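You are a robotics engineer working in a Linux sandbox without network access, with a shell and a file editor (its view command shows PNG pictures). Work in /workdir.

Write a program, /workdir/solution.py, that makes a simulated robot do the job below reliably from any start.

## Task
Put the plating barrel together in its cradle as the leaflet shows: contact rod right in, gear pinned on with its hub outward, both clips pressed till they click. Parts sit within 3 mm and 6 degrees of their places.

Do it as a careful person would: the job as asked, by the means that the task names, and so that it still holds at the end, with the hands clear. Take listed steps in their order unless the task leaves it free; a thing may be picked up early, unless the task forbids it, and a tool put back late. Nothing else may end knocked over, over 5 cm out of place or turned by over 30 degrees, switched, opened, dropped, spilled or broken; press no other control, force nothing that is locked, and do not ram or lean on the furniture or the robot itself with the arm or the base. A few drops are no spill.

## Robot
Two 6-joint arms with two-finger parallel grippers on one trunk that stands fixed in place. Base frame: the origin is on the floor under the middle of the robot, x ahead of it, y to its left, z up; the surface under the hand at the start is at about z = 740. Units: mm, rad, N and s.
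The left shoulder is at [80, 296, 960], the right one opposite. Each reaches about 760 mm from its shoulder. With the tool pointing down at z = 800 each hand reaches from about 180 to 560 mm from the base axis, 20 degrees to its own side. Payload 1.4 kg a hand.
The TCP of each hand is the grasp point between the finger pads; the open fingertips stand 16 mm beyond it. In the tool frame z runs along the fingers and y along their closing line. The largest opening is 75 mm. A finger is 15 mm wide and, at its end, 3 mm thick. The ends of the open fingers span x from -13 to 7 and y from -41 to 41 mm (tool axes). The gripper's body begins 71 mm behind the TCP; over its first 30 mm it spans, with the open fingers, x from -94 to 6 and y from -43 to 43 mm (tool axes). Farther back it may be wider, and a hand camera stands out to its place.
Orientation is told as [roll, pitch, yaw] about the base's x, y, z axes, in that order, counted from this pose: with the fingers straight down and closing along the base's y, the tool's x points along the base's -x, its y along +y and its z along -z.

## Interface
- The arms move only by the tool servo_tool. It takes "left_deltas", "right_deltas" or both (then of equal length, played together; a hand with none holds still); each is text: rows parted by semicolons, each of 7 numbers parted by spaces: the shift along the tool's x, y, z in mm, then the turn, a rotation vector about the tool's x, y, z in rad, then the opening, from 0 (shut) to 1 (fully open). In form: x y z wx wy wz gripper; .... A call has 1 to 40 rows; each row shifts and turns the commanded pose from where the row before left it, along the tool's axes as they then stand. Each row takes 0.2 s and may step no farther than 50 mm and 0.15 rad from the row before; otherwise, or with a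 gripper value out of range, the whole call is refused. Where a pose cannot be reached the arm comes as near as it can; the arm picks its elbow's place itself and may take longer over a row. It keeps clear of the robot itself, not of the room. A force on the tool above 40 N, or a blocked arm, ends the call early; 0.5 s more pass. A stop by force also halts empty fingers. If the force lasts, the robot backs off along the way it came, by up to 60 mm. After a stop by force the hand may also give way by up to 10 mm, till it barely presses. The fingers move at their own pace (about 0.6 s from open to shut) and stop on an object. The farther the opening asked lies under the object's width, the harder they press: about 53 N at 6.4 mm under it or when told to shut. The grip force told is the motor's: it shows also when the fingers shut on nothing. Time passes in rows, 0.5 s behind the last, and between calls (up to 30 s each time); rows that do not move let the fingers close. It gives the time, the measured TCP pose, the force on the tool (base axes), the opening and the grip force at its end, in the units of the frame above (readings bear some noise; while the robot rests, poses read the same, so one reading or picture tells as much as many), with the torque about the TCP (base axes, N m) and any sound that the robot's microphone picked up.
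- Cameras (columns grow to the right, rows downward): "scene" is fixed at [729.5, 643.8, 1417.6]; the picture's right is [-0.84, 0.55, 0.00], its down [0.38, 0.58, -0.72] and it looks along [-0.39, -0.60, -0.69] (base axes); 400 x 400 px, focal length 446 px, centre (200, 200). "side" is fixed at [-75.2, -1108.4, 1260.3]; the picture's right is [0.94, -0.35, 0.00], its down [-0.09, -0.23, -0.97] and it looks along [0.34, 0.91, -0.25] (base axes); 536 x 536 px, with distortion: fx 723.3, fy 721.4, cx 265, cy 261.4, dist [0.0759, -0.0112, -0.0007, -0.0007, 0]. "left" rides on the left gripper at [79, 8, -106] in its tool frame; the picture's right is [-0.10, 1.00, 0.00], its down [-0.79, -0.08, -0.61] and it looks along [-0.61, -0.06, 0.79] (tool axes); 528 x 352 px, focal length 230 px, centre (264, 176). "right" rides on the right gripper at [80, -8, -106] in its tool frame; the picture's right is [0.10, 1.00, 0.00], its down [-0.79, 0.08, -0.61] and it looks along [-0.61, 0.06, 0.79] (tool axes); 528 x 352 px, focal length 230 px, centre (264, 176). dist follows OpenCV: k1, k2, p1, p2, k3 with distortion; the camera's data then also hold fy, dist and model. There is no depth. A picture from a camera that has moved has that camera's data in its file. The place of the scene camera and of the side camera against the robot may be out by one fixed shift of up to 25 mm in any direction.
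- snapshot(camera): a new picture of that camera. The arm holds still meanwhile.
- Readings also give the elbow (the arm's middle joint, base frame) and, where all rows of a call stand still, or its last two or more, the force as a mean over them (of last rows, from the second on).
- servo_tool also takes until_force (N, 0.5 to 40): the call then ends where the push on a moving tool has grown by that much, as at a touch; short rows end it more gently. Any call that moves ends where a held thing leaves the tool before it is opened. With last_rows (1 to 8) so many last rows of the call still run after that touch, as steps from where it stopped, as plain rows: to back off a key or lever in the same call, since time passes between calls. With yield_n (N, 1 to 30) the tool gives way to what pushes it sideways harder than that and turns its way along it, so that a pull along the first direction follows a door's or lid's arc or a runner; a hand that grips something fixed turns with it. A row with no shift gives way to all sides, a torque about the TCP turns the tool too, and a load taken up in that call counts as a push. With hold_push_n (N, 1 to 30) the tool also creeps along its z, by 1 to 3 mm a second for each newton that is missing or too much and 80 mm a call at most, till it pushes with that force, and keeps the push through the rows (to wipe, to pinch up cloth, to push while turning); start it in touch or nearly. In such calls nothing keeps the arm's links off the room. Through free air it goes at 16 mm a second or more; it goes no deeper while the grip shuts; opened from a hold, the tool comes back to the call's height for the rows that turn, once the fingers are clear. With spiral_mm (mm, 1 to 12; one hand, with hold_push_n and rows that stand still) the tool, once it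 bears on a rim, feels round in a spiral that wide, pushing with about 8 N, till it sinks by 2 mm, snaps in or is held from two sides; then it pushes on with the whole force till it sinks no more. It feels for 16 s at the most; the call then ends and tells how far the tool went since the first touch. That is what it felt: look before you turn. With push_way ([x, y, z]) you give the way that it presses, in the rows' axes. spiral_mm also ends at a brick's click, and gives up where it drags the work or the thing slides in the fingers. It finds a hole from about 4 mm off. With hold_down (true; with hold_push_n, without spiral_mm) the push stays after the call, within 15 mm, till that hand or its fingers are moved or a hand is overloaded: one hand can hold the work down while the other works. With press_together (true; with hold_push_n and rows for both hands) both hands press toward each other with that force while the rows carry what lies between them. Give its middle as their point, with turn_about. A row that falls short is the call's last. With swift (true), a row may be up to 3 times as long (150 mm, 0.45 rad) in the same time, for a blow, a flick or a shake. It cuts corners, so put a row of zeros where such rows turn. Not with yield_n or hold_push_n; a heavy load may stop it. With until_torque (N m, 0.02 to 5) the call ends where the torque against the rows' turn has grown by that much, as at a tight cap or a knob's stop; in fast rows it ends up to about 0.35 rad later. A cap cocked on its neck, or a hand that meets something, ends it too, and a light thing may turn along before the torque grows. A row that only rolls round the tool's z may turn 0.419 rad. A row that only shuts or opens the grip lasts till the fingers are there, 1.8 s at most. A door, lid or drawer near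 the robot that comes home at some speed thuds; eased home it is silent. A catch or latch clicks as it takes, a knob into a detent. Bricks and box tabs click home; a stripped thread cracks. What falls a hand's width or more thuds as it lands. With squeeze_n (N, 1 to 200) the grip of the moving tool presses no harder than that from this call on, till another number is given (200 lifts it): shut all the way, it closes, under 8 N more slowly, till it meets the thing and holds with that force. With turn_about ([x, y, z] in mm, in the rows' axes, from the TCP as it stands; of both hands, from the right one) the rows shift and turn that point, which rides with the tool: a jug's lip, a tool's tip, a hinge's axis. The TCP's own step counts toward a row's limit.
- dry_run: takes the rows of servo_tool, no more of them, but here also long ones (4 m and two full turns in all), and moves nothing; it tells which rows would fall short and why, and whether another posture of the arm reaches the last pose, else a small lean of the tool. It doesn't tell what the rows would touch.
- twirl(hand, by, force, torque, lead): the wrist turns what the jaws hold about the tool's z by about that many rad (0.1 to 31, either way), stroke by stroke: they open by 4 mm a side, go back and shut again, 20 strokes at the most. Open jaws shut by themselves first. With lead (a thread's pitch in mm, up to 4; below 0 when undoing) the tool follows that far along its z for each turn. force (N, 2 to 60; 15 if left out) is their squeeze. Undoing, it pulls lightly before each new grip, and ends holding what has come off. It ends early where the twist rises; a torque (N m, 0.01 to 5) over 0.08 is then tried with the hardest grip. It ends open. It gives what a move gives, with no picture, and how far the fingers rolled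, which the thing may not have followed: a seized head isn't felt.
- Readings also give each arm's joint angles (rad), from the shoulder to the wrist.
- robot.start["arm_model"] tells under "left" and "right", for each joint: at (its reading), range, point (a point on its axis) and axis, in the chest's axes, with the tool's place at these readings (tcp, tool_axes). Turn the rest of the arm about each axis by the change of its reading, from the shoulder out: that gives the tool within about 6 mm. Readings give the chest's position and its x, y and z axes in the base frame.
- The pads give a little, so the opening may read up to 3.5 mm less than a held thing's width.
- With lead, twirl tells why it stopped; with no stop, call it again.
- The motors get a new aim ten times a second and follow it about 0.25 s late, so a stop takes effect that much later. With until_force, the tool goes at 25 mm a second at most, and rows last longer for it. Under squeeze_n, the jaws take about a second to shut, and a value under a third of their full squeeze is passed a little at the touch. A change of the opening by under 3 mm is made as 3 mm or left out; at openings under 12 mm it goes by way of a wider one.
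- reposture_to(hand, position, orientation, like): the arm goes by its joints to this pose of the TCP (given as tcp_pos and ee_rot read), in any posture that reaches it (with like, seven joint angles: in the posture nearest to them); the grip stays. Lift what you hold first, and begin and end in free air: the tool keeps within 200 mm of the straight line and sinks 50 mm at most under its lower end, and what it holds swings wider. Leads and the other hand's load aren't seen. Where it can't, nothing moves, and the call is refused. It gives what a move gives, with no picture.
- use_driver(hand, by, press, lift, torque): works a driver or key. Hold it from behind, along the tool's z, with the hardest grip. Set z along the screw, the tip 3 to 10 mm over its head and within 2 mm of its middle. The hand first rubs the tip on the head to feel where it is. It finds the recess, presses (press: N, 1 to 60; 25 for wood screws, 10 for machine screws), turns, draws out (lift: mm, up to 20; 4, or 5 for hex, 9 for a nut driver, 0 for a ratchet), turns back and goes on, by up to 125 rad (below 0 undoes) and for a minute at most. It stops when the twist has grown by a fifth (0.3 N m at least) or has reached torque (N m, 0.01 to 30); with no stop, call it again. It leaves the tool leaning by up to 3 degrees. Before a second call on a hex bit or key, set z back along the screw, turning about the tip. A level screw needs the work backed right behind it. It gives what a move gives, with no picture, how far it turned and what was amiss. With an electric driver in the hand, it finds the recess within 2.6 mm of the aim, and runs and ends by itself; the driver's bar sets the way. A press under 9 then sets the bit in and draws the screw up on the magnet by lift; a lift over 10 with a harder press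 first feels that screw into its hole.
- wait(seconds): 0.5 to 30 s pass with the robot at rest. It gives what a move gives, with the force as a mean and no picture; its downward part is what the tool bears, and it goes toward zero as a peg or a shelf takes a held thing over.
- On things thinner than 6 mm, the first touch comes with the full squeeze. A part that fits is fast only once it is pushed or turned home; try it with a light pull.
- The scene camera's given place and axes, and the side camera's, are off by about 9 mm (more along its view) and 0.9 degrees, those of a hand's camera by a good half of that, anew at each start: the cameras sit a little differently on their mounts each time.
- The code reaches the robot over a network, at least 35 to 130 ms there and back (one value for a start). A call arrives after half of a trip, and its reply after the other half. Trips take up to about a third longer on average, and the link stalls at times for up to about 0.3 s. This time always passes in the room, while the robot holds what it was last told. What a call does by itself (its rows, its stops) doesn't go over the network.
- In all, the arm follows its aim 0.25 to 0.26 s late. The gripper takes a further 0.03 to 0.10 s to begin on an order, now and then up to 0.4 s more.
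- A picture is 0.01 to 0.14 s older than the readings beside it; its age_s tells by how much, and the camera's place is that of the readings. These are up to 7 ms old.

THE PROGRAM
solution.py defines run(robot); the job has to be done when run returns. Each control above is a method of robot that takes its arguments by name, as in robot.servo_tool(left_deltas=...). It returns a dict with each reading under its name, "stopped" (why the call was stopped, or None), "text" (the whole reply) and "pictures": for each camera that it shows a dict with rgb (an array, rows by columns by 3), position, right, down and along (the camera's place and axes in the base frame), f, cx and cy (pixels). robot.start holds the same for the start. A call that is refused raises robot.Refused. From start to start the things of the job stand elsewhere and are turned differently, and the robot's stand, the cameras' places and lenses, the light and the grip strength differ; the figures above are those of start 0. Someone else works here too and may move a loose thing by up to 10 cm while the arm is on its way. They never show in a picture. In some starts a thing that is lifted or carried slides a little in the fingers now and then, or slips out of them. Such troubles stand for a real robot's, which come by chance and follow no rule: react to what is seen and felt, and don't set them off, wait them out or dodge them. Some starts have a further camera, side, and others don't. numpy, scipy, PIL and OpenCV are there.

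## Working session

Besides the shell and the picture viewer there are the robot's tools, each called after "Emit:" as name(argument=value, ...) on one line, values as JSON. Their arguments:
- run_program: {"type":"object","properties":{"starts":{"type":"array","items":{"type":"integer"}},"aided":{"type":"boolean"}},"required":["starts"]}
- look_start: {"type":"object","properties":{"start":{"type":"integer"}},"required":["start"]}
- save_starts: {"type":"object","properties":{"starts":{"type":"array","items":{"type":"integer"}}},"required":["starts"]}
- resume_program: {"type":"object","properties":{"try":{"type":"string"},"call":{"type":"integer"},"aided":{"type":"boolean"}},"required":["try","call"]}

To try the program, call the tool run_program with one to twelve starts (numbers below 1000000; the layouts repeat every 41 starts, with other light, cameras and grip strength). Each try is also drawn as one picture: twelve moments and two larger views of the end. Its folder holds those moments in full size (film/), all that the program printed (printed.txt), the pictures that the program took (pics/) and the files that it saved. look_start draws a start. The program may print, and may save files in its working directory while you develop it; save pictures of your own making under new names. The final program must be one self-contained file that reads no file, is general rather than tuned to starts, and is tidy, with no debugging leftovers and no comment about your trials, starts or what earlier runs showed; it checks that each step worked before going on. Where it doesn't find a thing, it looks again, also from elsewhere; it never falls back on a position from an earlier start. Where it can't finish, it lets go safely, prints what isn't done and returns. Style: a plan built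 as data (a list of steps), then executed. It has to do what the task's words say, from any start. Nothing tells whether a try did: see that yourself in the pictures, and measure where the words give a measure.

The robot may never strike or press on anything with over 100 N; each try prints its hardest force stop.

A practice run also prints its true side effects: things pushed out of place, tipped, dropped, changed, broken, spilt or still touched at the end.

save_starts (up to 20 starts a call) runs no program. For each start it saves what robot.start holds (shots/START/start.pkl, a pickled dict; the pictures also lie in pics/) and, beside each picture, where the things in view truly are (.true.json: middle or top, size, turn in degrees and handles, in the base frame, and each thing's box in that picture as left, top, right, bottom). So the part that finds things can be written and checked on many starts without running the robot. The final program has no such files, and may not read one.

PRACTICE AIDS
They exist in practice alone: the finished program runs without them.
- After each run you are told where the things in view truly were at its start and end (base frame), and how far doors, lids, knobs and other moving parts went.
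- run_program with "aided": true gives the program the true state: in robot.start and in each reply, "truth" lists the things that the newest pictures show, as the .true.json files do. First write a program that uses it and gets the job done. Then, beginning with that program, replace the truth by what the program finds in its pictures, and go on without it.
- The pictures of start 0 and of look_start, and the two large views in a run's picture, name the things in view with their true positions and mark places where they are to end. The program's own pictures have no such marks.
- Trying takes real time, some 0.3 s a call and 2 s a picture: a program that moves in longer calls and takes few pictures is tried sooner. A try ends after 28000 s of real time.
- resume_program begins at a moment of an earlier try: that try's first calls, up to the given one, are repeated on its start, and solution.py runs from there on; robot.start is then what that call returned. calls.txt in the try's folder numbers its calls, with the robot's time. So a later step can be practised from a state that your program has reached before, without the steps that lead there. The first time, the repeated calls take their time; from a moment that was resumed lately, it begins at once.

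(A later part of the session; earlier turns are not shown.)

View /workdir/v/m.png

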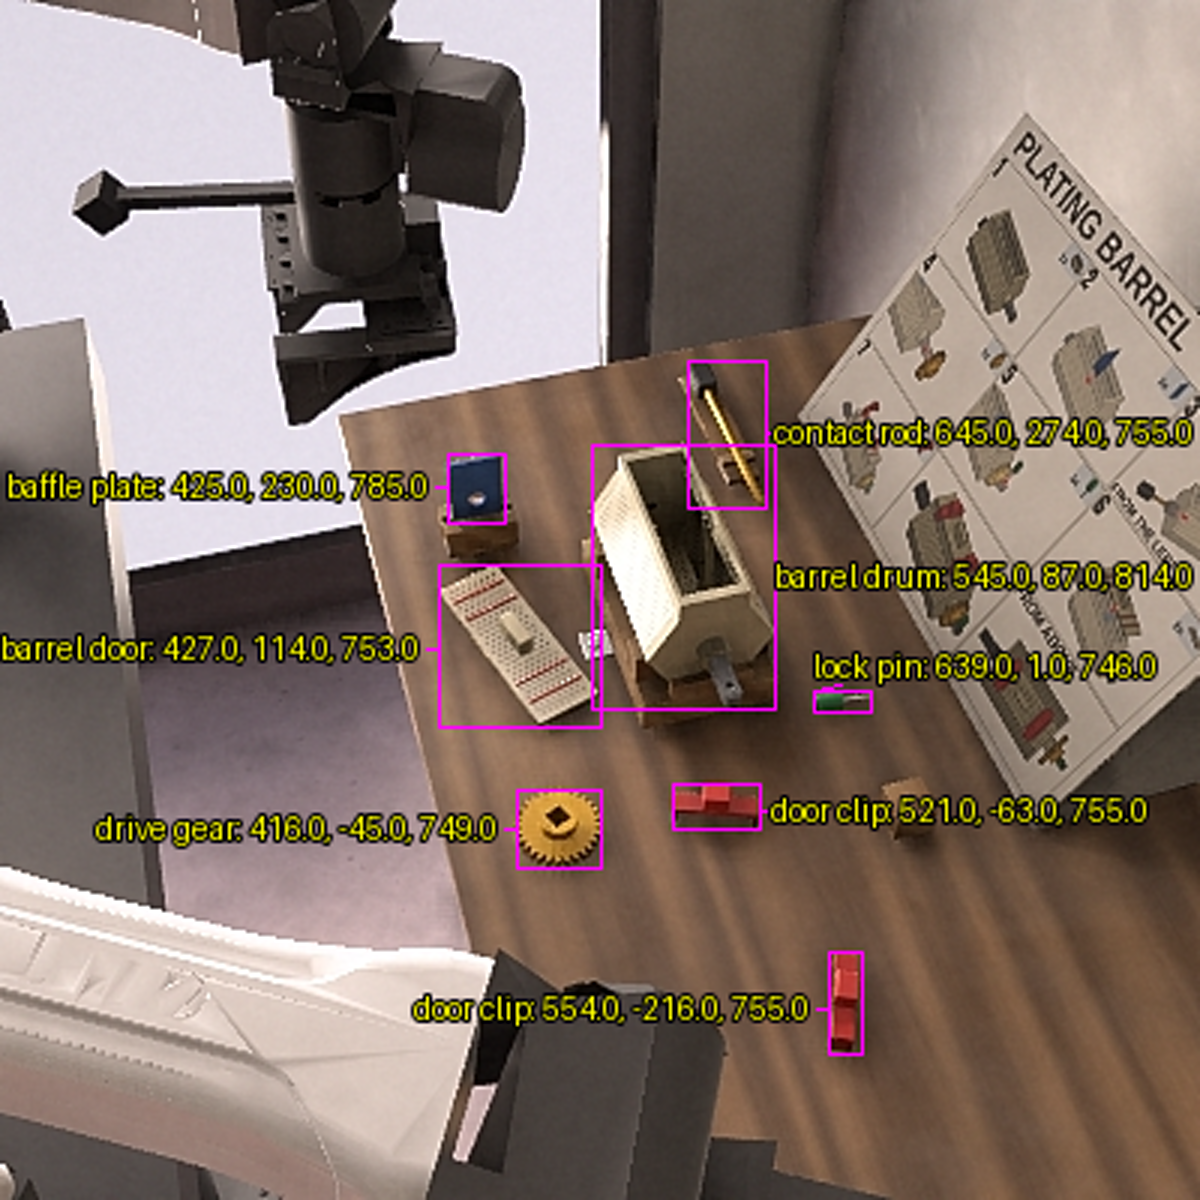

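```bash
mkdir -p /workdir/dev && cd /workdir && cat > dev/kin.py <<'E'
import numpy as np
from scipy.spatial.transform import Rotation as Rot
DOWN=np.diag([-1.,1.,-1.])
def rv(v): return Rot.from_rotvec(v).as_matrix()
def logr(R): return Rot.from_matrix(R).as_rotvec()
def Rx(a): return rv([a,0,0])
def Ry(a): return rv([0,a,0])
def Rz(a): return rv([0,0,a])
def T(R=np.eye(3),p=(0,0,0)):
    M=np.eye(4);M[:3,:3]=R;M[:3,3]=p;return M
def inv(M): return T(M[:3,:3].T,-M[:3,:3].T@M[:3,3])
def rpy(e): return Rot.from_euler('xyz',e).as_matrix()@DOWN
def pose(r,h): return T(rpy(r[h+'_ee_rot']),r[h+'_tcp_pos'])
J=[0,1,3,4,5,6]
class Kin:
    def __init__(s,start,h):
        m=start['arm_model'][h];c=np.array(start['chest position'])
        s.at=np.array(m['at'])[J];s.rng=np.array(m['range'])[J]
        s.pt=np.array(m['point'])[J]+c;s.ax=np.array(m['axis'])[J];s.ax/=np.linalg.norm(s.ax,axis=1)[:,None]
        u,_,v=np.linalg.svd(np.array(m['tool_axes']).T)
        s.T0=T(u@v,np.array(m['tcp'])+c)
    def fk(s,q,jac=False):
        M=np.eye(4);P=[];A=[]
        for i in range(6):
            P.append(M[:3,:3]@s.pt[i]+M[:3,3]);A.append(M[:3,:3]@s.ax[i])
            R=rv(s.ax[i]*(q[i]-s.at[i]));M=M@T(R,s.pt[i]-R@s.pt[i])
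        M=M@s.T0
        if not jac: return M
        P=np.array(P);A=np.array(A)
        return M,np.vstack([np.cross(A,M[:3,3]-P).T,A.T]),P
    def ik(s,G,q,margin=0.03):
        q=np.array(q,float);W=np.array([1,1,1,200,200,200.])
        for it in range(60):
            M,Jm,_=s.fk(q,True)
            e=np.r_[G[:3,3]-M[:3,3],logr(G[:3,:3]@M[:3,:3].T)]*W
            if np.linalg.norm(e)<0.05: break
            A=Jm*W[:,None];d=np.linalg.solve(A.T@A+25*np.eye(6),A.T@e)
            d*=min(1,0.4/np.abs(d).max())
            q=np.clip(q+d,s.rng[:,0]+margin,s.rng[:,1]-margin)
        return q,np.linalg.norm(e)
E
cat > solution.py <<'E'
import sys,os,pickle
sys.path.insert(0,'/workdir/dev')
import numpy as np
from kin import *
def run(robot):
    print(os.getcwd(), os.cpu_count())
    st=robot.start
    print([k for k in dir(robot) if not k.startswith('_')])
    K={h:Kin(st,h) for h in('left','right')}
    cmd={h:pose(st,h) for h in K}
    last=[st]
    def go(h,G,g=1.0):
        C=cmd[h];D=inv(C)@G
        n=int(max(2,np.ceil(np.linalg.norm(D[:3,3])/25),np.ceil(np.linalg.norm(logr(D[:3,:3]))/0.12)))
        w=logr(D[:3,:3]);rows=[];P=C
        for i in range(1,n+1):
            N=C@T(rv(w*i/n),D[:3,3]*i/n);d=inv(P)@N;P=N
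            rows.append(' '.join('%.5f'%x for x in [*d[:3,3],*logr(d[:3,:3]),g]))
        r=robot.servo_tool(**{h+'_deltas':';'.join(rows)})
        cmd[h]=G;last[0]=r
        M=pose(r,h);q=np.array(r[h+'_joint angles'])[J]
        F=K[h].fk(q)
        print(h,'t',r['t'],'err',np.round(M[:3,3]-G[:3,3],1),np.round(np.degrees(logr(M[:3,:3]@G[:3,:3].T)),2),'fk',np.round(F[:3,3]-M[:3,3],1),np.round(np.degrees(logr(M[:3,:3]@F[:3,:3].T)),2),r['stopped'],r[h+'_force'],list(r['pictures']))
        return r
    for i in range(3): r=go('left',cmd['left'])
    print(r['text'])
    def look(h,p,lean,yaw=0):
        G=T(Rz(yaw)@Ry(-lean)@DOWN,p)
        print(K[h].ik(G,K[h].at))
        go(h,G); r=robot.snapshot(camera=h); return r
    r=look('left',[450,130,1000],0.4,-0.2)
    print(r['text'],r.keys())
    look('left',[570,120,980],0.4,0)
    look('left',[600,200,960],0.4,0)
    look('left',[600,100,960],0.4,0)
    look('left',[600,20,960],0.4,0)
    look('left',[560,200,900],0.3,0)
    look('left',[560,20,920],0.3,0)
    look('left',[400,200,1000],0.,0)
    for i in range(3): r=go('left',cmd['left'])
E
```

```text
(no output)
```

Emit:
run_program(starts=[3], aided=true)

```text
start 3: the program ran to its end; ended at 21 s after 22 calls; force stops 0; side effects: none; picture: runs/004_start3/film.png
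truly, at the start (base frame, mm): baffle plate middle [325.0, 230.0, 785.0], turned -90.0 degrees; contact rod middle [545.0, 273.0, 755.0], turned 90.0 degrees; drive gear middle [312.0, -6.0, 749.0], turned -126.0 degrees; lock pin middle [467.0, -185.0, 746.0], turned -62.0 degrees; barrel door middle [412.0, 318.0, 753.0], turned 158.0 degrees; door clip middle [456.0, -131.0, 755.0], turned 59.0 degrees; door clip middle [384.0, -100.0, 755.0], turned -141.0 degrees; barrel drum middle [445.0, 87.0, 814.0], turned -90.0 degrees; barrel leaflet middle [700.0, 131.0, 873.0], turned -93.0 degrees
truly, at the end (base frame, mm): baffle plate middle [325.0, 230.0, 785.0], turned -90.0 degrees; contact rod middle [545.0, 273.0, 755.0], turned 90.0 degrees; drive gear middle [312.0, -6.0, 749.0], turned -126.0 degrees; lock pin middle [467.0, -185.0, 746.0], turned -62.0 degrees; barrel door middle [412.0, 318.0, 753.0], turned 158.0 degrees; door clip middle [456.0, -131.0, 755.0], turned 59.0 degrees; door clip middle [384.0, -100.0, 755.0], turned -141.0 degrees; barrel drum middle [445.0, 87.0, 814.0], turned -90.0 degrees; barrel leaflet middle [700.0, 131.0, 873.0], turned -93.0 degrees
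urn about the tool's z of: [2.443, -1.92]
chest position: [0.0, 0.1, 960.1]
chest axes: [[1.0, 0.0, 0.0], [0.0, 1.0, 0.0], [0.0, 0.0, 1.0]]
(array([0.42398421, 0.40450844, 1.26335297, 1.0825824 , 1.65737174,
       0.2067439 ]), np.float64(0.006120553448840039))
left t 4.9 err [-6.1  1.   0.1] [-0.53  1.16  0.32] fk [0.3 0.2 0.7] [-0.02  0.12  0.  ] None [-4.1, 1.7, -1.8] []
taken dict_keys(['stopped', 'text', 'taken', 'truth', 'pictures'])
(array([0.35507464, 1.15237365, 0.06491   , 1.50589   , 1.7065189 ,
       0.32850054]), np.float64(19.00703112168573))
left t 6.6 err [-22.   -0.1   7. ] [-0.77 -1.41 -3.3 ] fk [-0.3 -0.1 -0.5] [-0.03  0.01 -0.01] None [-4.2, 0.9, -1.5] []
(array([0.19173206, 1.19198949, 0.06491   , 1.48562832, 1.6450217 ,
       0.17661227]), np.float64(18.89098046343162))
left t 8.1 err [-23.3   4.2   5.9] [ 0.26 -0.29 -1.26] fk [0.5 0.5 0.5] [ 0.01  0.08 -0.03] None [-5.0, 0.1, -0.1] []
(array([0.37009677, 1.21366801, 0.06491   , 1.47378251, 1.71195415,
       0.34205855]), np.float64(43.39114305678356))
left t 9.1 err [-24.4  73.7   3.1] [-0.48 -0.45 -2.9 ] fk [ 0.1  0.7 -0.5] [-0.04 -0.05 -0.02] None [1.4, -0.1, -1.2] []
(array([0.49746446, 1.23746327, 0.06491   , 1.45967707, 1.75735064,
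       0.46124888]), np.float64(73.17722579204789))
left t 10.0 err [-31.6 145.6  -3.5] [-0.18  1.32 -3.01] fk [ 0.   0.4 -0.2] [-0.02 -0.02 -0.11] None [1.2, 1.2, -1.5] []
(array([0.2004071 , 0.92109182, 0.79892209, 1.12704737, 1.62964324,
       0.19159247]), np.float64(0.0273647108574787))
left t 12.2 err [-22.  147.1   0.6] [ 0.39  0.28 -1.37] fk [-0.1  0.6  0. ] [-0.06 -0.08 -0.01] None [5.8, -0.5, 1.0] []
(array([0.51673694, 1.28699751, 0.06491   , 1.50589   , 1.71711351,
       0.49636868]), np.float64(47.812979871300755))
left t 14.5 err [-23.9 146.1   2. ] [-0.79 -0.9  -3.22] fk [ 0.1  0.1 -0.2] [0.01 0.04 0.12] None [-6.2, 1.3, -1.4] []
(array([0.25504423, 0.51318302, 1.09694144, 1.50589   , 1.57078836,
       0.25496042]), np.float64(8.021805026478443))
left t 17.6 err [-19.7 155.5  -0.8] [ 0.28 -0.41 -1.89] fk [ 0.1  0.5 -0.1] [ 0.02  0.04 -0.12] None [-2.3, -0.2, -0.7] []
left t 18.6 err [-20.7 155.4  -0.3] [ 0.17 -0.12 -2.01] fk [-0.2 -0.2  0.1] [-0.03 -0.06 -0.  ] None [-3.8, -0.9, -2.2] []
left t 19.6 err [-20.6 155.4  -0.3] [ 0.17 -0.12 -2.01] fk [-0.3 -0.2  0.1] [-0.03 -0.06 -0.  ] None [-2.6, -0.1, -1.1] []
left t 20.6 err [-20.6 155.5  -0.2] [ 0.17 -0.12 -2.01] fk [-0.3 -0.3  0. ] [-0.03 -0.06 -0.  ] None [-2.1, -0.4, -2.8] []
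```

```bash
cd /workdir; cat runs/004_start3/printed.txt | head -40; ls runs/004_start3 runs/004_start3/pics; cat runs/004_start3/calls.txt | cut -c1-300
```

```text
/workdir/runs/004_start3 2
['Refused', 'start']
left t 1.0 err [0.  0.1 0. ] [-0.   -0.11  0.  ] fk [0.1 0.2 0.5] [-0.04 -0.05 -0.01] None [-0.3, -0.1, -0.3] []
left t 2.0 err [0.  0.1 0. ] [-0.   -0.11  0.  ] fk [0.1 0.2 0.5] [-0.04 -0.05 -0.01] None [-0.4, 0.0, -0.5] []
left t 2.9 err [0.  0.1 0. ] [-0.   -0.11  0.  ] fk [0.1 0.2 0.5] [-0.04 -0.05 -0.01] None [-0.5, -0.2, -1.2] []
t: 2.9
left_tcp_pos: [318.2, 237.0, 1020.3]
left_ee_rot: [0.007, -0.009, -0.007]
left_force: [-0.5, -0.2, -1.2]
left_mean force: [-0.35, -0.27, -0.09]
left_torque: [-0.02, 0.03, -0.03]
left_gripper_width: 75.0
left_gripper_force: 0.1
left_joint angles: [0.211, 0.145, 0.0, 1.506, 1.484, 1.58, 0.204]
left_elbow: [117.0, 288.0, 1221.1]
right_tcp_pos: [296.1, -400.4, 1018.2]
right_ee_rot: [-0.003, 0.011, -0.009]
right_force: [0.1, 0.3, 0.3]
right_mean force: [0.2, -0.24, 0.01]
right_torque: [0.0, -0.02, 0.0]
right_gripper_width: 75.0
right_gripper_force: 0.1
right_joint angles: [-0.34, 0.115, 0.0, 1.555, 1.482, 1.578, -0.332]
right_elbow: [106.9, -317.0, 1222.0]
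left joints allow a turn about the tool's z of: [2.443, -1.92]
chest position: [0.0, 0.1, 960.1]
chest axes: [[1.0, 0.0, 0.0], [0.0, 1.0, 0.0], [0.0, 0.0, 1.0]]
(array([0.42398421, 0.40450844, 1.26335297, 1.0825824 , 1.65737174,
       0.2067439 ]), np.float64(0.006120553448840039))
left t 4.9 err [-6.1  1.   0.1] [-0.53  1.16  0.32] fk [0.3 0.2 0.7] [-0.02  0.12  0.  ] None [-4.1, 1.7, -1.8] []
taken dict_keys(['stopped', 'text', 'taken', 'truth', 'pictures'])
(array([0.35507464, 1.15237365, 0.06491   , 1.50589   , 1.7065189 ,
       0.32850054]), np.float64(19.00703112168573))
left t 6.6 err [-22.   -0.1   7. ] [-0.77 -1.41 -3.3 ] fk [-0.3 -0.1 -0.5] [-0.03  0.01 -0.01] None [-4.2, 0.9, -1.5] []
(array([0.19173206, 1.19198949, 0.06491   , 1.48562832, 1.6450217 ,
       0.17661227]), np.float64(18.89098046343162))
left t 8.1 err [-23.3   4.2   5.9] [ 0.26 -0.29 -1.26] fk [0.5 0.5 0.5] [ 0.01  0.08 -0.03] None [-5.0, 0.1, -0.1] []
(array([0.37009677, 1.21366801, 0.06491   , 1.47378251, 1.71195415,
       0.34205855]), np.float64(43.39114305678356))
left t 9.1 err [-24.4  73.7   3.1] [-0.48 -0.45 -2.9 ] fk [ 0.1  0.7 -0.5] [-0.04 -0.05 -0.02] None [1.4, -0.1, -1.2] []
runs/004_start3:
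calls.txt
film
film.png
pics
printed.txt
solution.py

runs/004_start3/pics:
000_left.json
000_left.png
000_right.json
000_right.png
000_scene.json
000_scene.png
000_side.json
000_side.png
005_left.json
005_left.png
008_left.json
008_left.png
010_left.json
010_left.png
012_left.json
012_left.png
014_left.json
014_left.png
017_left.json
017_left.png
019_left.json
019_left.png
022_left.json
022_left.png
1 1.0 s servo_tool
2 2.0 s servo_tool
3 2.9 s servo_tool
4 4.9 s servo_tool
5 5.0 s snapshot
6 6.6 s servo_tool
7 6.7 s snapshot
8 8.1 s servo_tool
9 8.1 s snapshot
10 9.1 s servo_tool
11 9.2 s snapshot
12 10.0 s servo_tool
13 10.1 s snapshot
14 12.2 s servo_tool
15 12.3 s snapshot
16 14.5 s servo_tool
17 14.6 s snapshot
18 17.6 s servo_tool
19 17.6 s snapshot
20 18.6 s servo_tool
21 19.6 s servo_tool
22 20.6 s servo_tool
```

```bash
cd /workdir; cat > dev/mont.py <<'E'
import sys,cv2,numpy as np,os
# usage: mont.py scale cols files...
sc=float(sys.argv[1]);cols=int(sys.argv[2]);ims=[]
for f in sys.argv[3:]:
    crop=None
    if '@' in f: f,c=f.split('@');crop=[int(x) for x in c.split(',')]
    im=cv2.imread(f)
    if crop: im=im[crop[1]:crop[3],crop[0]:crop[2]]
    im=cv2.resize(im,None,fx=sc,fy=sc,interpolation=cv2.INTER_CUBIC if sc>1 else cv2.INTER_AREA)
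    cv2.putText(im,os.path.basename(f)[:-4],(4,14),0,0.5,(0,255,255),1);ims.append(im)
H=max(i.shape[0] for i in ims);W=max(i.shape[1] for i in ims)
rows=(len(ims)+cols-1)//cols
M=np.zeros((rows*H,cols*W,3),np.uint8)
for k,i in enumerate(ims): M[k//cols*H:k//cols*H+i.shape[0],k%cols*W:k%cols*W+i.shape[1]]=i
cv2.imwrite('/workdir/v/m.png',M)
E
P=runs/004_start3/pics; python3 dev/mont.py 1.5 2 $P/005_left.png $P/008_left.png $P/010_left.png $P/017_left.png
```

```text
(no output)
```

View /workdir/v/m.png

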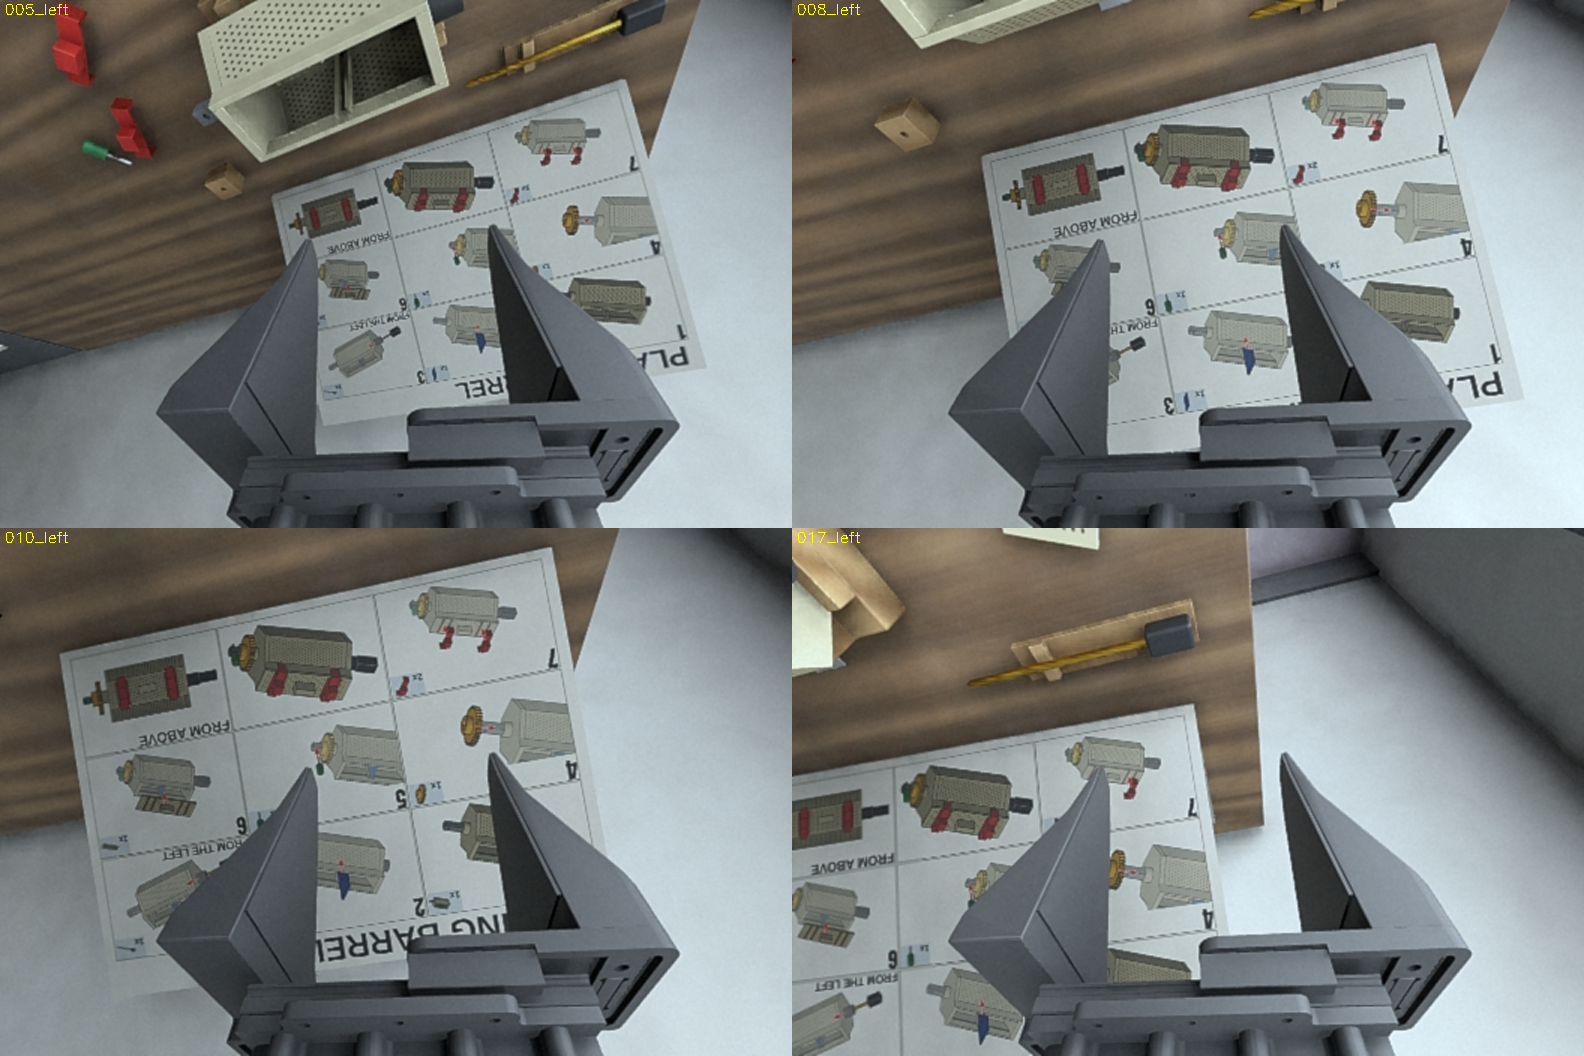

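```bash
cd /workdir; python3 -c "
import cv2,numpy as np
a=cv2.imread('runs/004_start3/pics/010_left.png')[5:310,30:420]
a=cv2.resize(cv2.rotate(a,cv2.ROTATE_180),None,fx=3.6,fy=3.6,interpolation=cv2.INTER_LANCZOS4)
cv2.imwrite('v/m.png',a)"
```

```text
(no output)
```

View /workdir/v/m.png

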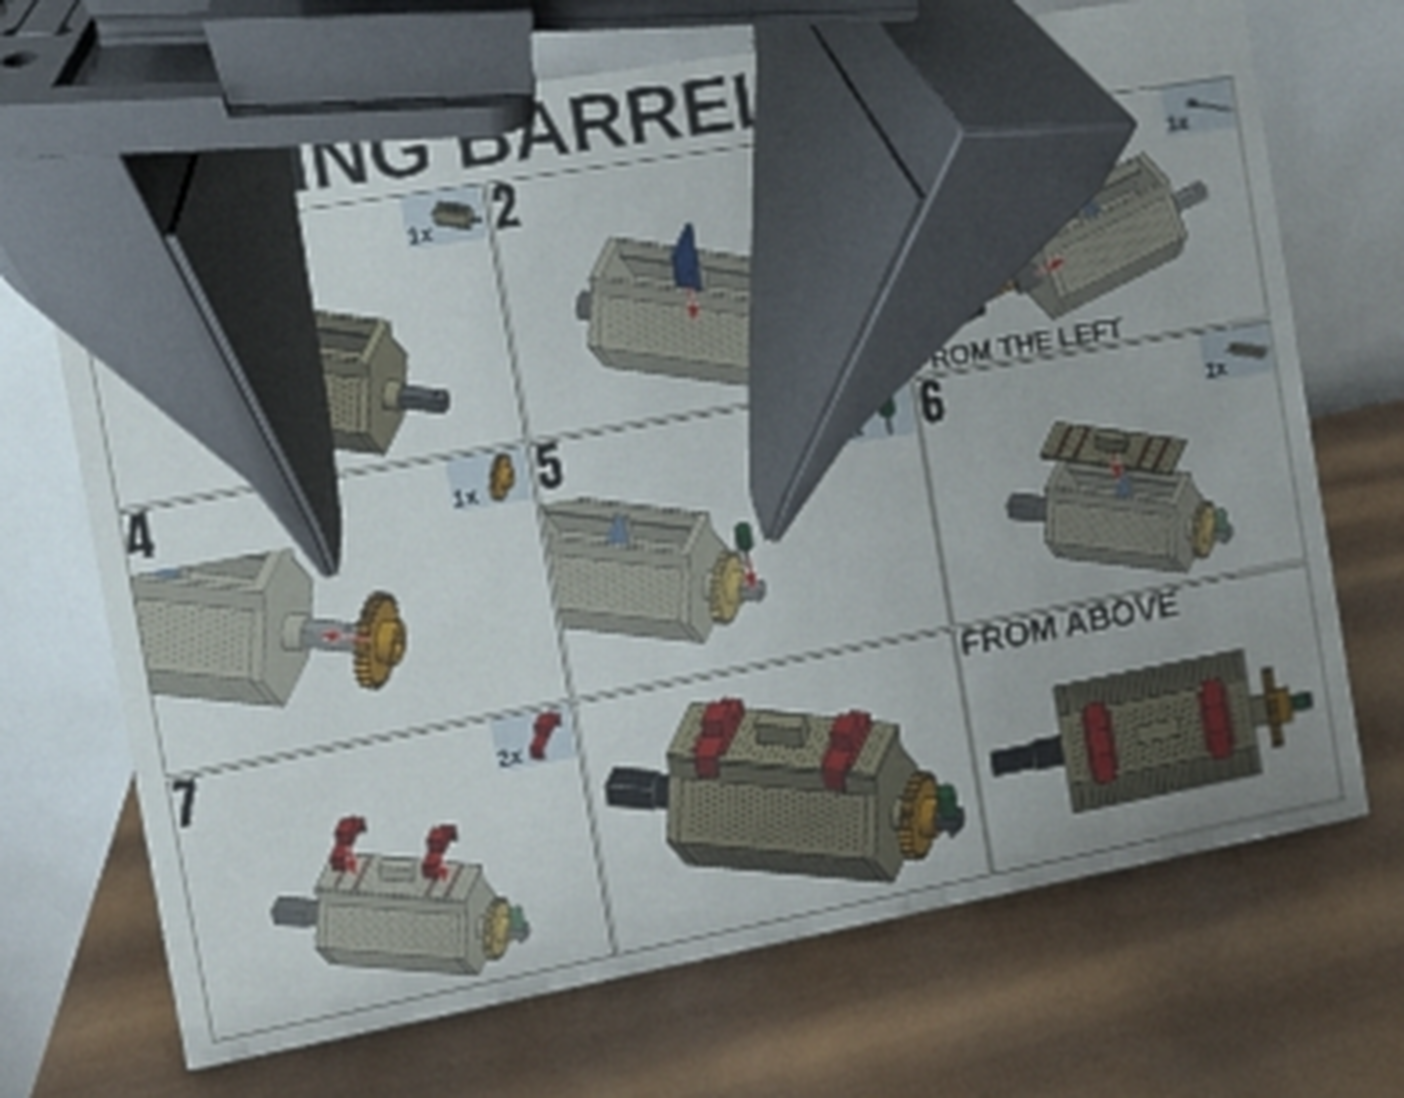

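```bash
cd /workdir && cat > dev/lab.py <<'E'
import sys,os,pickle
import numpy as np
from kin import *
np.set_printoptions(suppress=True,precision=2,linewidth=200)
class Lab:
    def __init__(s,robot):
        s.robot=robot;st=robot.start;s.r=st
        s.K={h:Kin(st,h) for h in('left','right')}
        s.cmd={h:pose(st,h) for h in s.K};s.q={h:s.K[h].at.copy() for h in s.K};s.g={h:1.0 for h in s.K}
        s.log=[];s.n=0
    def rows(s,h,poses,g):
        P=s.cmd[h];rows=[]
        for N in poses:
            d=inv(P)@N;P=N
            rows.append(' '.join('%.5f'%x for x in [*d[:3,3],*logr(d[:3,:3]),g]))
        return ';'.join(rows)
    def send(s,h,poses,g=None,**kw):
        if g is not None:s.g[h]=g
        for i in range(0,len(poses),40):
            ch=poses[i:i+40]
            r=s.robot.servo_tool(**{h+'_deltas':s.rows(h,ch,s.g[h])},**kw);s.n+=1
            s.cmd[h]=ch[-1];s.r=r
            if r['stopped']:break
        s.q[h],e=s.K[h].ik(s.cmd[h],np.array(r[h+'_joint angles'])[J],0)
        M=pose(r,h);G=s.cmd[h];q=np.array(r[h+'_joint angles'])[J]
        extra=[l for l in r['text'].split('\n') if not l.startswith(('left_','right_','chest','t:','left joints','right joints'))]
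        print(s.n,h,'t',r['t'],'at',M[:3,3],'err',M[:3,3]-G[:3,3],'dq',np.round((q-s.q[h])*1000),r['stopped'],r[h+'_force'],r[h+'_gripper_width'],extra)
        s.log.append(dict(kind='move',h=h,n=s.n,cmd=G,qc=s.q[h].copy(),r={k:v for k,v in r.items() if k!='pictures'}))
        return r
    def line(s,h,G,g=None,step=25,**kw):
        C=s.cmd[h];D=inv(C)@G;w=logr(D[:3,:3])
        n=int(max(1,np.ceil(np.linalg.norm(D[:3,3])/step),np.ceil(np.linalg.norm(w)/0.12)))
        return s.send(h,[C@T(rv(w*i/n),D[:3,3]*i/n) for i in range(1,n+1)],g,**kw)
    def joint(s,h,q,g=None):
        q0=s.q[h];n=2
        while True:
            P=[s.K[h].fk(q0+(q-q0)*i/n) for i in range(n+1)]
            D=[inv(a)@b for a,b in zip(P,P[1:])]
            if max(np.linalg.norm(d[:3,3]) for d in D)<35 and max(np.linalg.norm(logr(d[:3,:3])) for d in D)<0.13:break
            n+=1
        return s.send(h,P[1:],g)
    def solve(s,h,G):
        best=None
        for q0 in (s.q[h],s.K[h].at):
            q,e=s.K[h].ik(G,q0,0.08)
            if e<1:return q
        return None
    def snap(s,h,tag=''):
        r=s.robot.snapshot(camera=h);s.n+=1
        s.log.append(dict(kind='pic',h=h,n=s.n,tag=tag,pic=r['pictures'][h],truth=r.get('truth'),r={k:v for k,v in s.r.items() if k!='pictures'}))
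        print(s.n,'snap',h,tag)
        return r
    def view(s,h,p,d,yaw=0,lean=0,side=0,tag='',zs=930):
        R=Rz(np.radians(yaw))@Rx(np.radians(side))@Ry(-np.radians(lean))@DOWN
        G=T(R,np.array(p)-R[:,2]*d)
        q=s.solve(h,G)
        if q is None: print('unreachable',tag,p,d,yaw,lean,side);return
        C=s.cmd[h]
        if zs:
            qs=[]
            for P,qq in((C,s.q[h]),(G,q)):
                qq=qq.copy()
                while s.K[h].fk(qq)[2,3]<zs: qq[1]-=0.02
                qs.append(qq)
            if np.abs(qs[0]-s.q[h]).max()>0.01:s.joint(h,qs[0])
            s.joint(h,qs[1])
        s.joint(h,q);s.snap(h,tag)
    def home(s,h): s.joint(h,s.K[h].at)
    def save(s): pickle.dump(dict(log=s.log,start=s.robot.start),open('log.pkl','wb'))
E
cat > solution.py <<'E'
import sys
sys.path.insert(0,'/workdir/dev')
from lab import *
def run(robot):
    L=Lab(robot)
    D=np.array([445,87,814.])
    try:
        L.view('left',D+[0,0,46],70,0,0,tag='drum')
        L.view('left',D+[0,0,46],70,0,-25,tag='drum')
        L.view('left',D+[0,0,46],70,-90,0,tag='drum')
        L.view('left',D+[0,0,46],60,-90,-25,tag='drum')
        L.view('left',D+[0,0,46],70,60,0,tag='drum')
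        L.view('left',D+[-30,0,10],80,0,30,tag='drum')
        L.view('left',D+[0,100,0],70,-90,20,tag='bush')
        L.view('left',D+[0,100,0],60,-90,45,tag='bush')
        L.view('left',D+[0,110,0],70,0,0,tag='bush')
        L.view('left',D+[0,110,0],70,0,30,tag='bush')
        L.view('left',[325,230,810],60,0,0,tag='baffle')
        L.view('left',[325,230,800],70,-90,20,tag='baffle')
        L.view('left',[325,230,800],70,-45,20,tag='baffle')
        L.view('left',[412,318,760],60,0,0,tag='door')
        L.view('left',[412,318,760],60,68,0,tag='door')
        L.view('left',[412,318,760],60,68,35,tag='door')
        L.view('left',[545,290,760],50,0,0,tag='rod')
        L.view('left',[545,300,760],50,0,35,tag='rod')
        L.view('left',[545,345,760],50,-90,20,tag='rod')
        L.view('left',[545,345,760],40,0,-15,tag='rod')
        L.view('left',[350,300,900],100,0,0,tag='away')
        L.view('right',D+[0,-100,0],70,0,0,tag='shaft')
        L.view('right',D+[0,-100,0],60,90,30,tag='shaft')
        L.view('right',D+[0,-100,0],60,90,0,tag='shaft')
        L.view('right',D+[0,-100,0],60,45,35,tag='shaft')
        L.view('right',D+[0,-100,0],60,0,35,tag='shaft')
        L.view('right',D+[0,-20,46],60,90,10,tag='drum')
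        L.view('right',[312,-6,758],40,0,0,tag='gear')
        L.view('right',[312,-6,758],40,0,-25,tag='gear')
        L.view('right',[312,-6,750],50,60,35,tag='gear')
        L.view('right',[456,-131,765],40,59,0,tag='clip')
        L.view('right',[456,-131,755],50,59,40,tag='clip')
        L.view('right',[456,-131,765],40,-31,0,tag='clip')
        L.view('right',[467,-185,746],30,28,0,tag='pin')
        L.view('right',[467,-185,746],40,28,35,tag='pin')
        L.view('right',[467,-185,746],30,-62,-10,tag='pin')
        L.view('right',[545,-60,760],50,0,10,tag='block')
        L.view('right',[300,-300,900],100,0,0,tag='away')
    finally:
        L.save()
E
```

```text
(no output)
```

Emit:
run_program(starts=[3], aided=true)

```text
start 3: the program ran to its end; ended at 148 s after 113 calls; force stops 1, the hardest at 49 N; side effects: none; picture: runs/005_start3/film.png
truly, at the start (base frame, mm): baffle plate middle [325.0, 230.0, 785.0], turned -90.0 degrees; contact rod middle [545.0, 273.0, 755.0], turned 90.0 degrees; drive gear middle [312.0, -6.0, 749.0], turned -126.0 degrees; lock pin middle [467.0, -185.0, 746.0], turned -62.0 degrees; barrel door middle [412.0, 318.0, 753.0], turned 158.0 degrees; door clip middle [456.0, -131.0, 755.0], turned 59.0 degrees; door clip middle [384.0, -100.0, 755.0], turned -141.0 degrees; barrel drum middle [445.0, 87.0, 814.0], turned -90.0 degrees; barrel leaflet middle [700.0, 131.0, 873.0], turned -93.0 degrees
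truly, at the end (base frame, mm): baffle plate middle [325.0, 230.0, 785.0], turned -90.0 degrees; contact rod middle [545.0, 273.0, 755.0], turned 90.0 degrees; drive gear middle [312.0, -6.0, 749.0], turned -126.0 degrees; lock pin middle [467.0, -185.0, 746.0], turned -62.0 degrees; barrel door middle [412.0, 318.0, 753.0], turned 158.0 degrees; door clip middle [456.0, -131.0, 755.0], turned 59.0 degrees; door clip middle [384.0, -100.0, 755.0], turned -141.0 degrees; barrel drum middle [446.0, 88.0, 814.0], turned -90.0 degrees; barrel leaflet middle [700.0, 131.0, 873.0], turned -93.0 degrees
6. -121.  -39.] None [-5.7, -2.2, -2.4] 75.0 ['stops so far: 1, the hardest at 49 N']
96 right t 125.5 at [ 462.9 -116.8  841.6] err [ 6.9 14.2 36.6] dq [ -11.  -52.  -45.   42. -101.  -20.] None [-1.2, -0.7, 2.2] 75.0 ['stops so far: 1, the hardest at 49 N']
97 snap right clip
98 right t 127.0 at [ 487.6 -123.1  965.4] err [ 5.49 -0.91 32.57] dq [ -41.  -26.  -64.   42. -103.  -20.] None [1.6, 0.1, -0.9] 75.0 ['stops so far: 1, the hardest at 49 N']
99 right t 129.2 at [ 506.6 -174.8  967.6] err [ 1.76 -1.31 29.07] dq [ -44.  -30.  -63.   55. -107.   22.] None [5.0, 1.2, 1.7] 75.0 ['stops so far: 1, the hardest at 49 N']
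100 right t 130.9 at [ 470.6 -169.9  807.9] err [ 3.6 15.1 31.9] dq [  -7.  -70.  -11.   31. -103.   -9.] None [-3.0, -1.6, 0.7] 75.0 ['stops so far: 1, the hardest at 49 N']
101 snap right pin
102 right t 132.6 at [ 512.1 -176.6  966. ] err [ 7.27 -3.11 27.48] dq [ -49.  -21.  -66.   38. -112.   -9.] None [1.3, 0.5, -1.7] 75.0 ['stops so far: 1, the hardest at 49 N']
103 right t 134.2 at [ 483.1 -192.5  950.2] err [-2.78 -5.66 17.49] dq [-51. -36. -40.  86. -95.  45.] None [2.6, 0.5, -0.9] 75.0 ['stops so far: 1, the hardest at 49 N']
104 right t 135.7 at [ 454.8 -181.   808.7] err [ 8.06 14.77 29.93] dq [-13. -67. -21.  32. -95.  45.] None [0.6, -0.2, 2.2] 75.0 ['stops so far: 1, the hardest at 49 N']
105 snap right pin
106 right t 137.4 at [ 490.3 -188.   960.3] err [ 4.43 -1.16 27.59] dq [-46. -41. -39.  34. -99.  52.] None [1.0, 0.3, -1.3] 75.0 ['stops so far: 1, the hardest at 49 N']
107 right t 140.8 at [ 516.8 -188.   966.7] err [ 7.59 -2.58 30.1 ] dq [ -42.  -15.  -58.   26. -109.  -34.] None [-6.0, -0.1, -2.2] 75.0 ['stops so far: 1, the hardest at 49 N']
108 right t 142.4 at [ 476.5 -174.3  807.6] err [ 7.08 15.3  32.04] dq [  -4.  -41.  -33.   42. -107.  -17.] None [-2.6, -0.6, 1.4] 75.0 ['stops so far: 1, the hardest at 49 N']
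109 snap right pin
unreachable block [545, -60, 760] 50 0 10 0
110 right t 144.1 at [ 513.4 -188.9  961.7] err [ 4.19 -3.48 25.11] dq [ -46.   -8.  -54.   42. -112.  -17.] None [1.0, -0.2, -0.9] 75.0 ['stops so far: 1, the hardest at 49 N']
111 right t 146.4 at [ 308.2 -306.6 1012.7] err [ 8.2 -6.6 12.7] dq [ -96.   14.  -67.   32. -119.  -70.] None [1.7, -0.5, 2.1] 75.0 ['stops so far: 1, the hardest at 49 N']
112 right t 147.4 at [ 305.4 -308.5 1012.8] err [ 5.4 -8.5 12.8] dq [ -94.   12.  -64.   40. -115.  -94.] None [-2.0, 1.7, -2.2] 75.0 ['stops so far: 1, the hardest at 49 N']
113 snap right away
```

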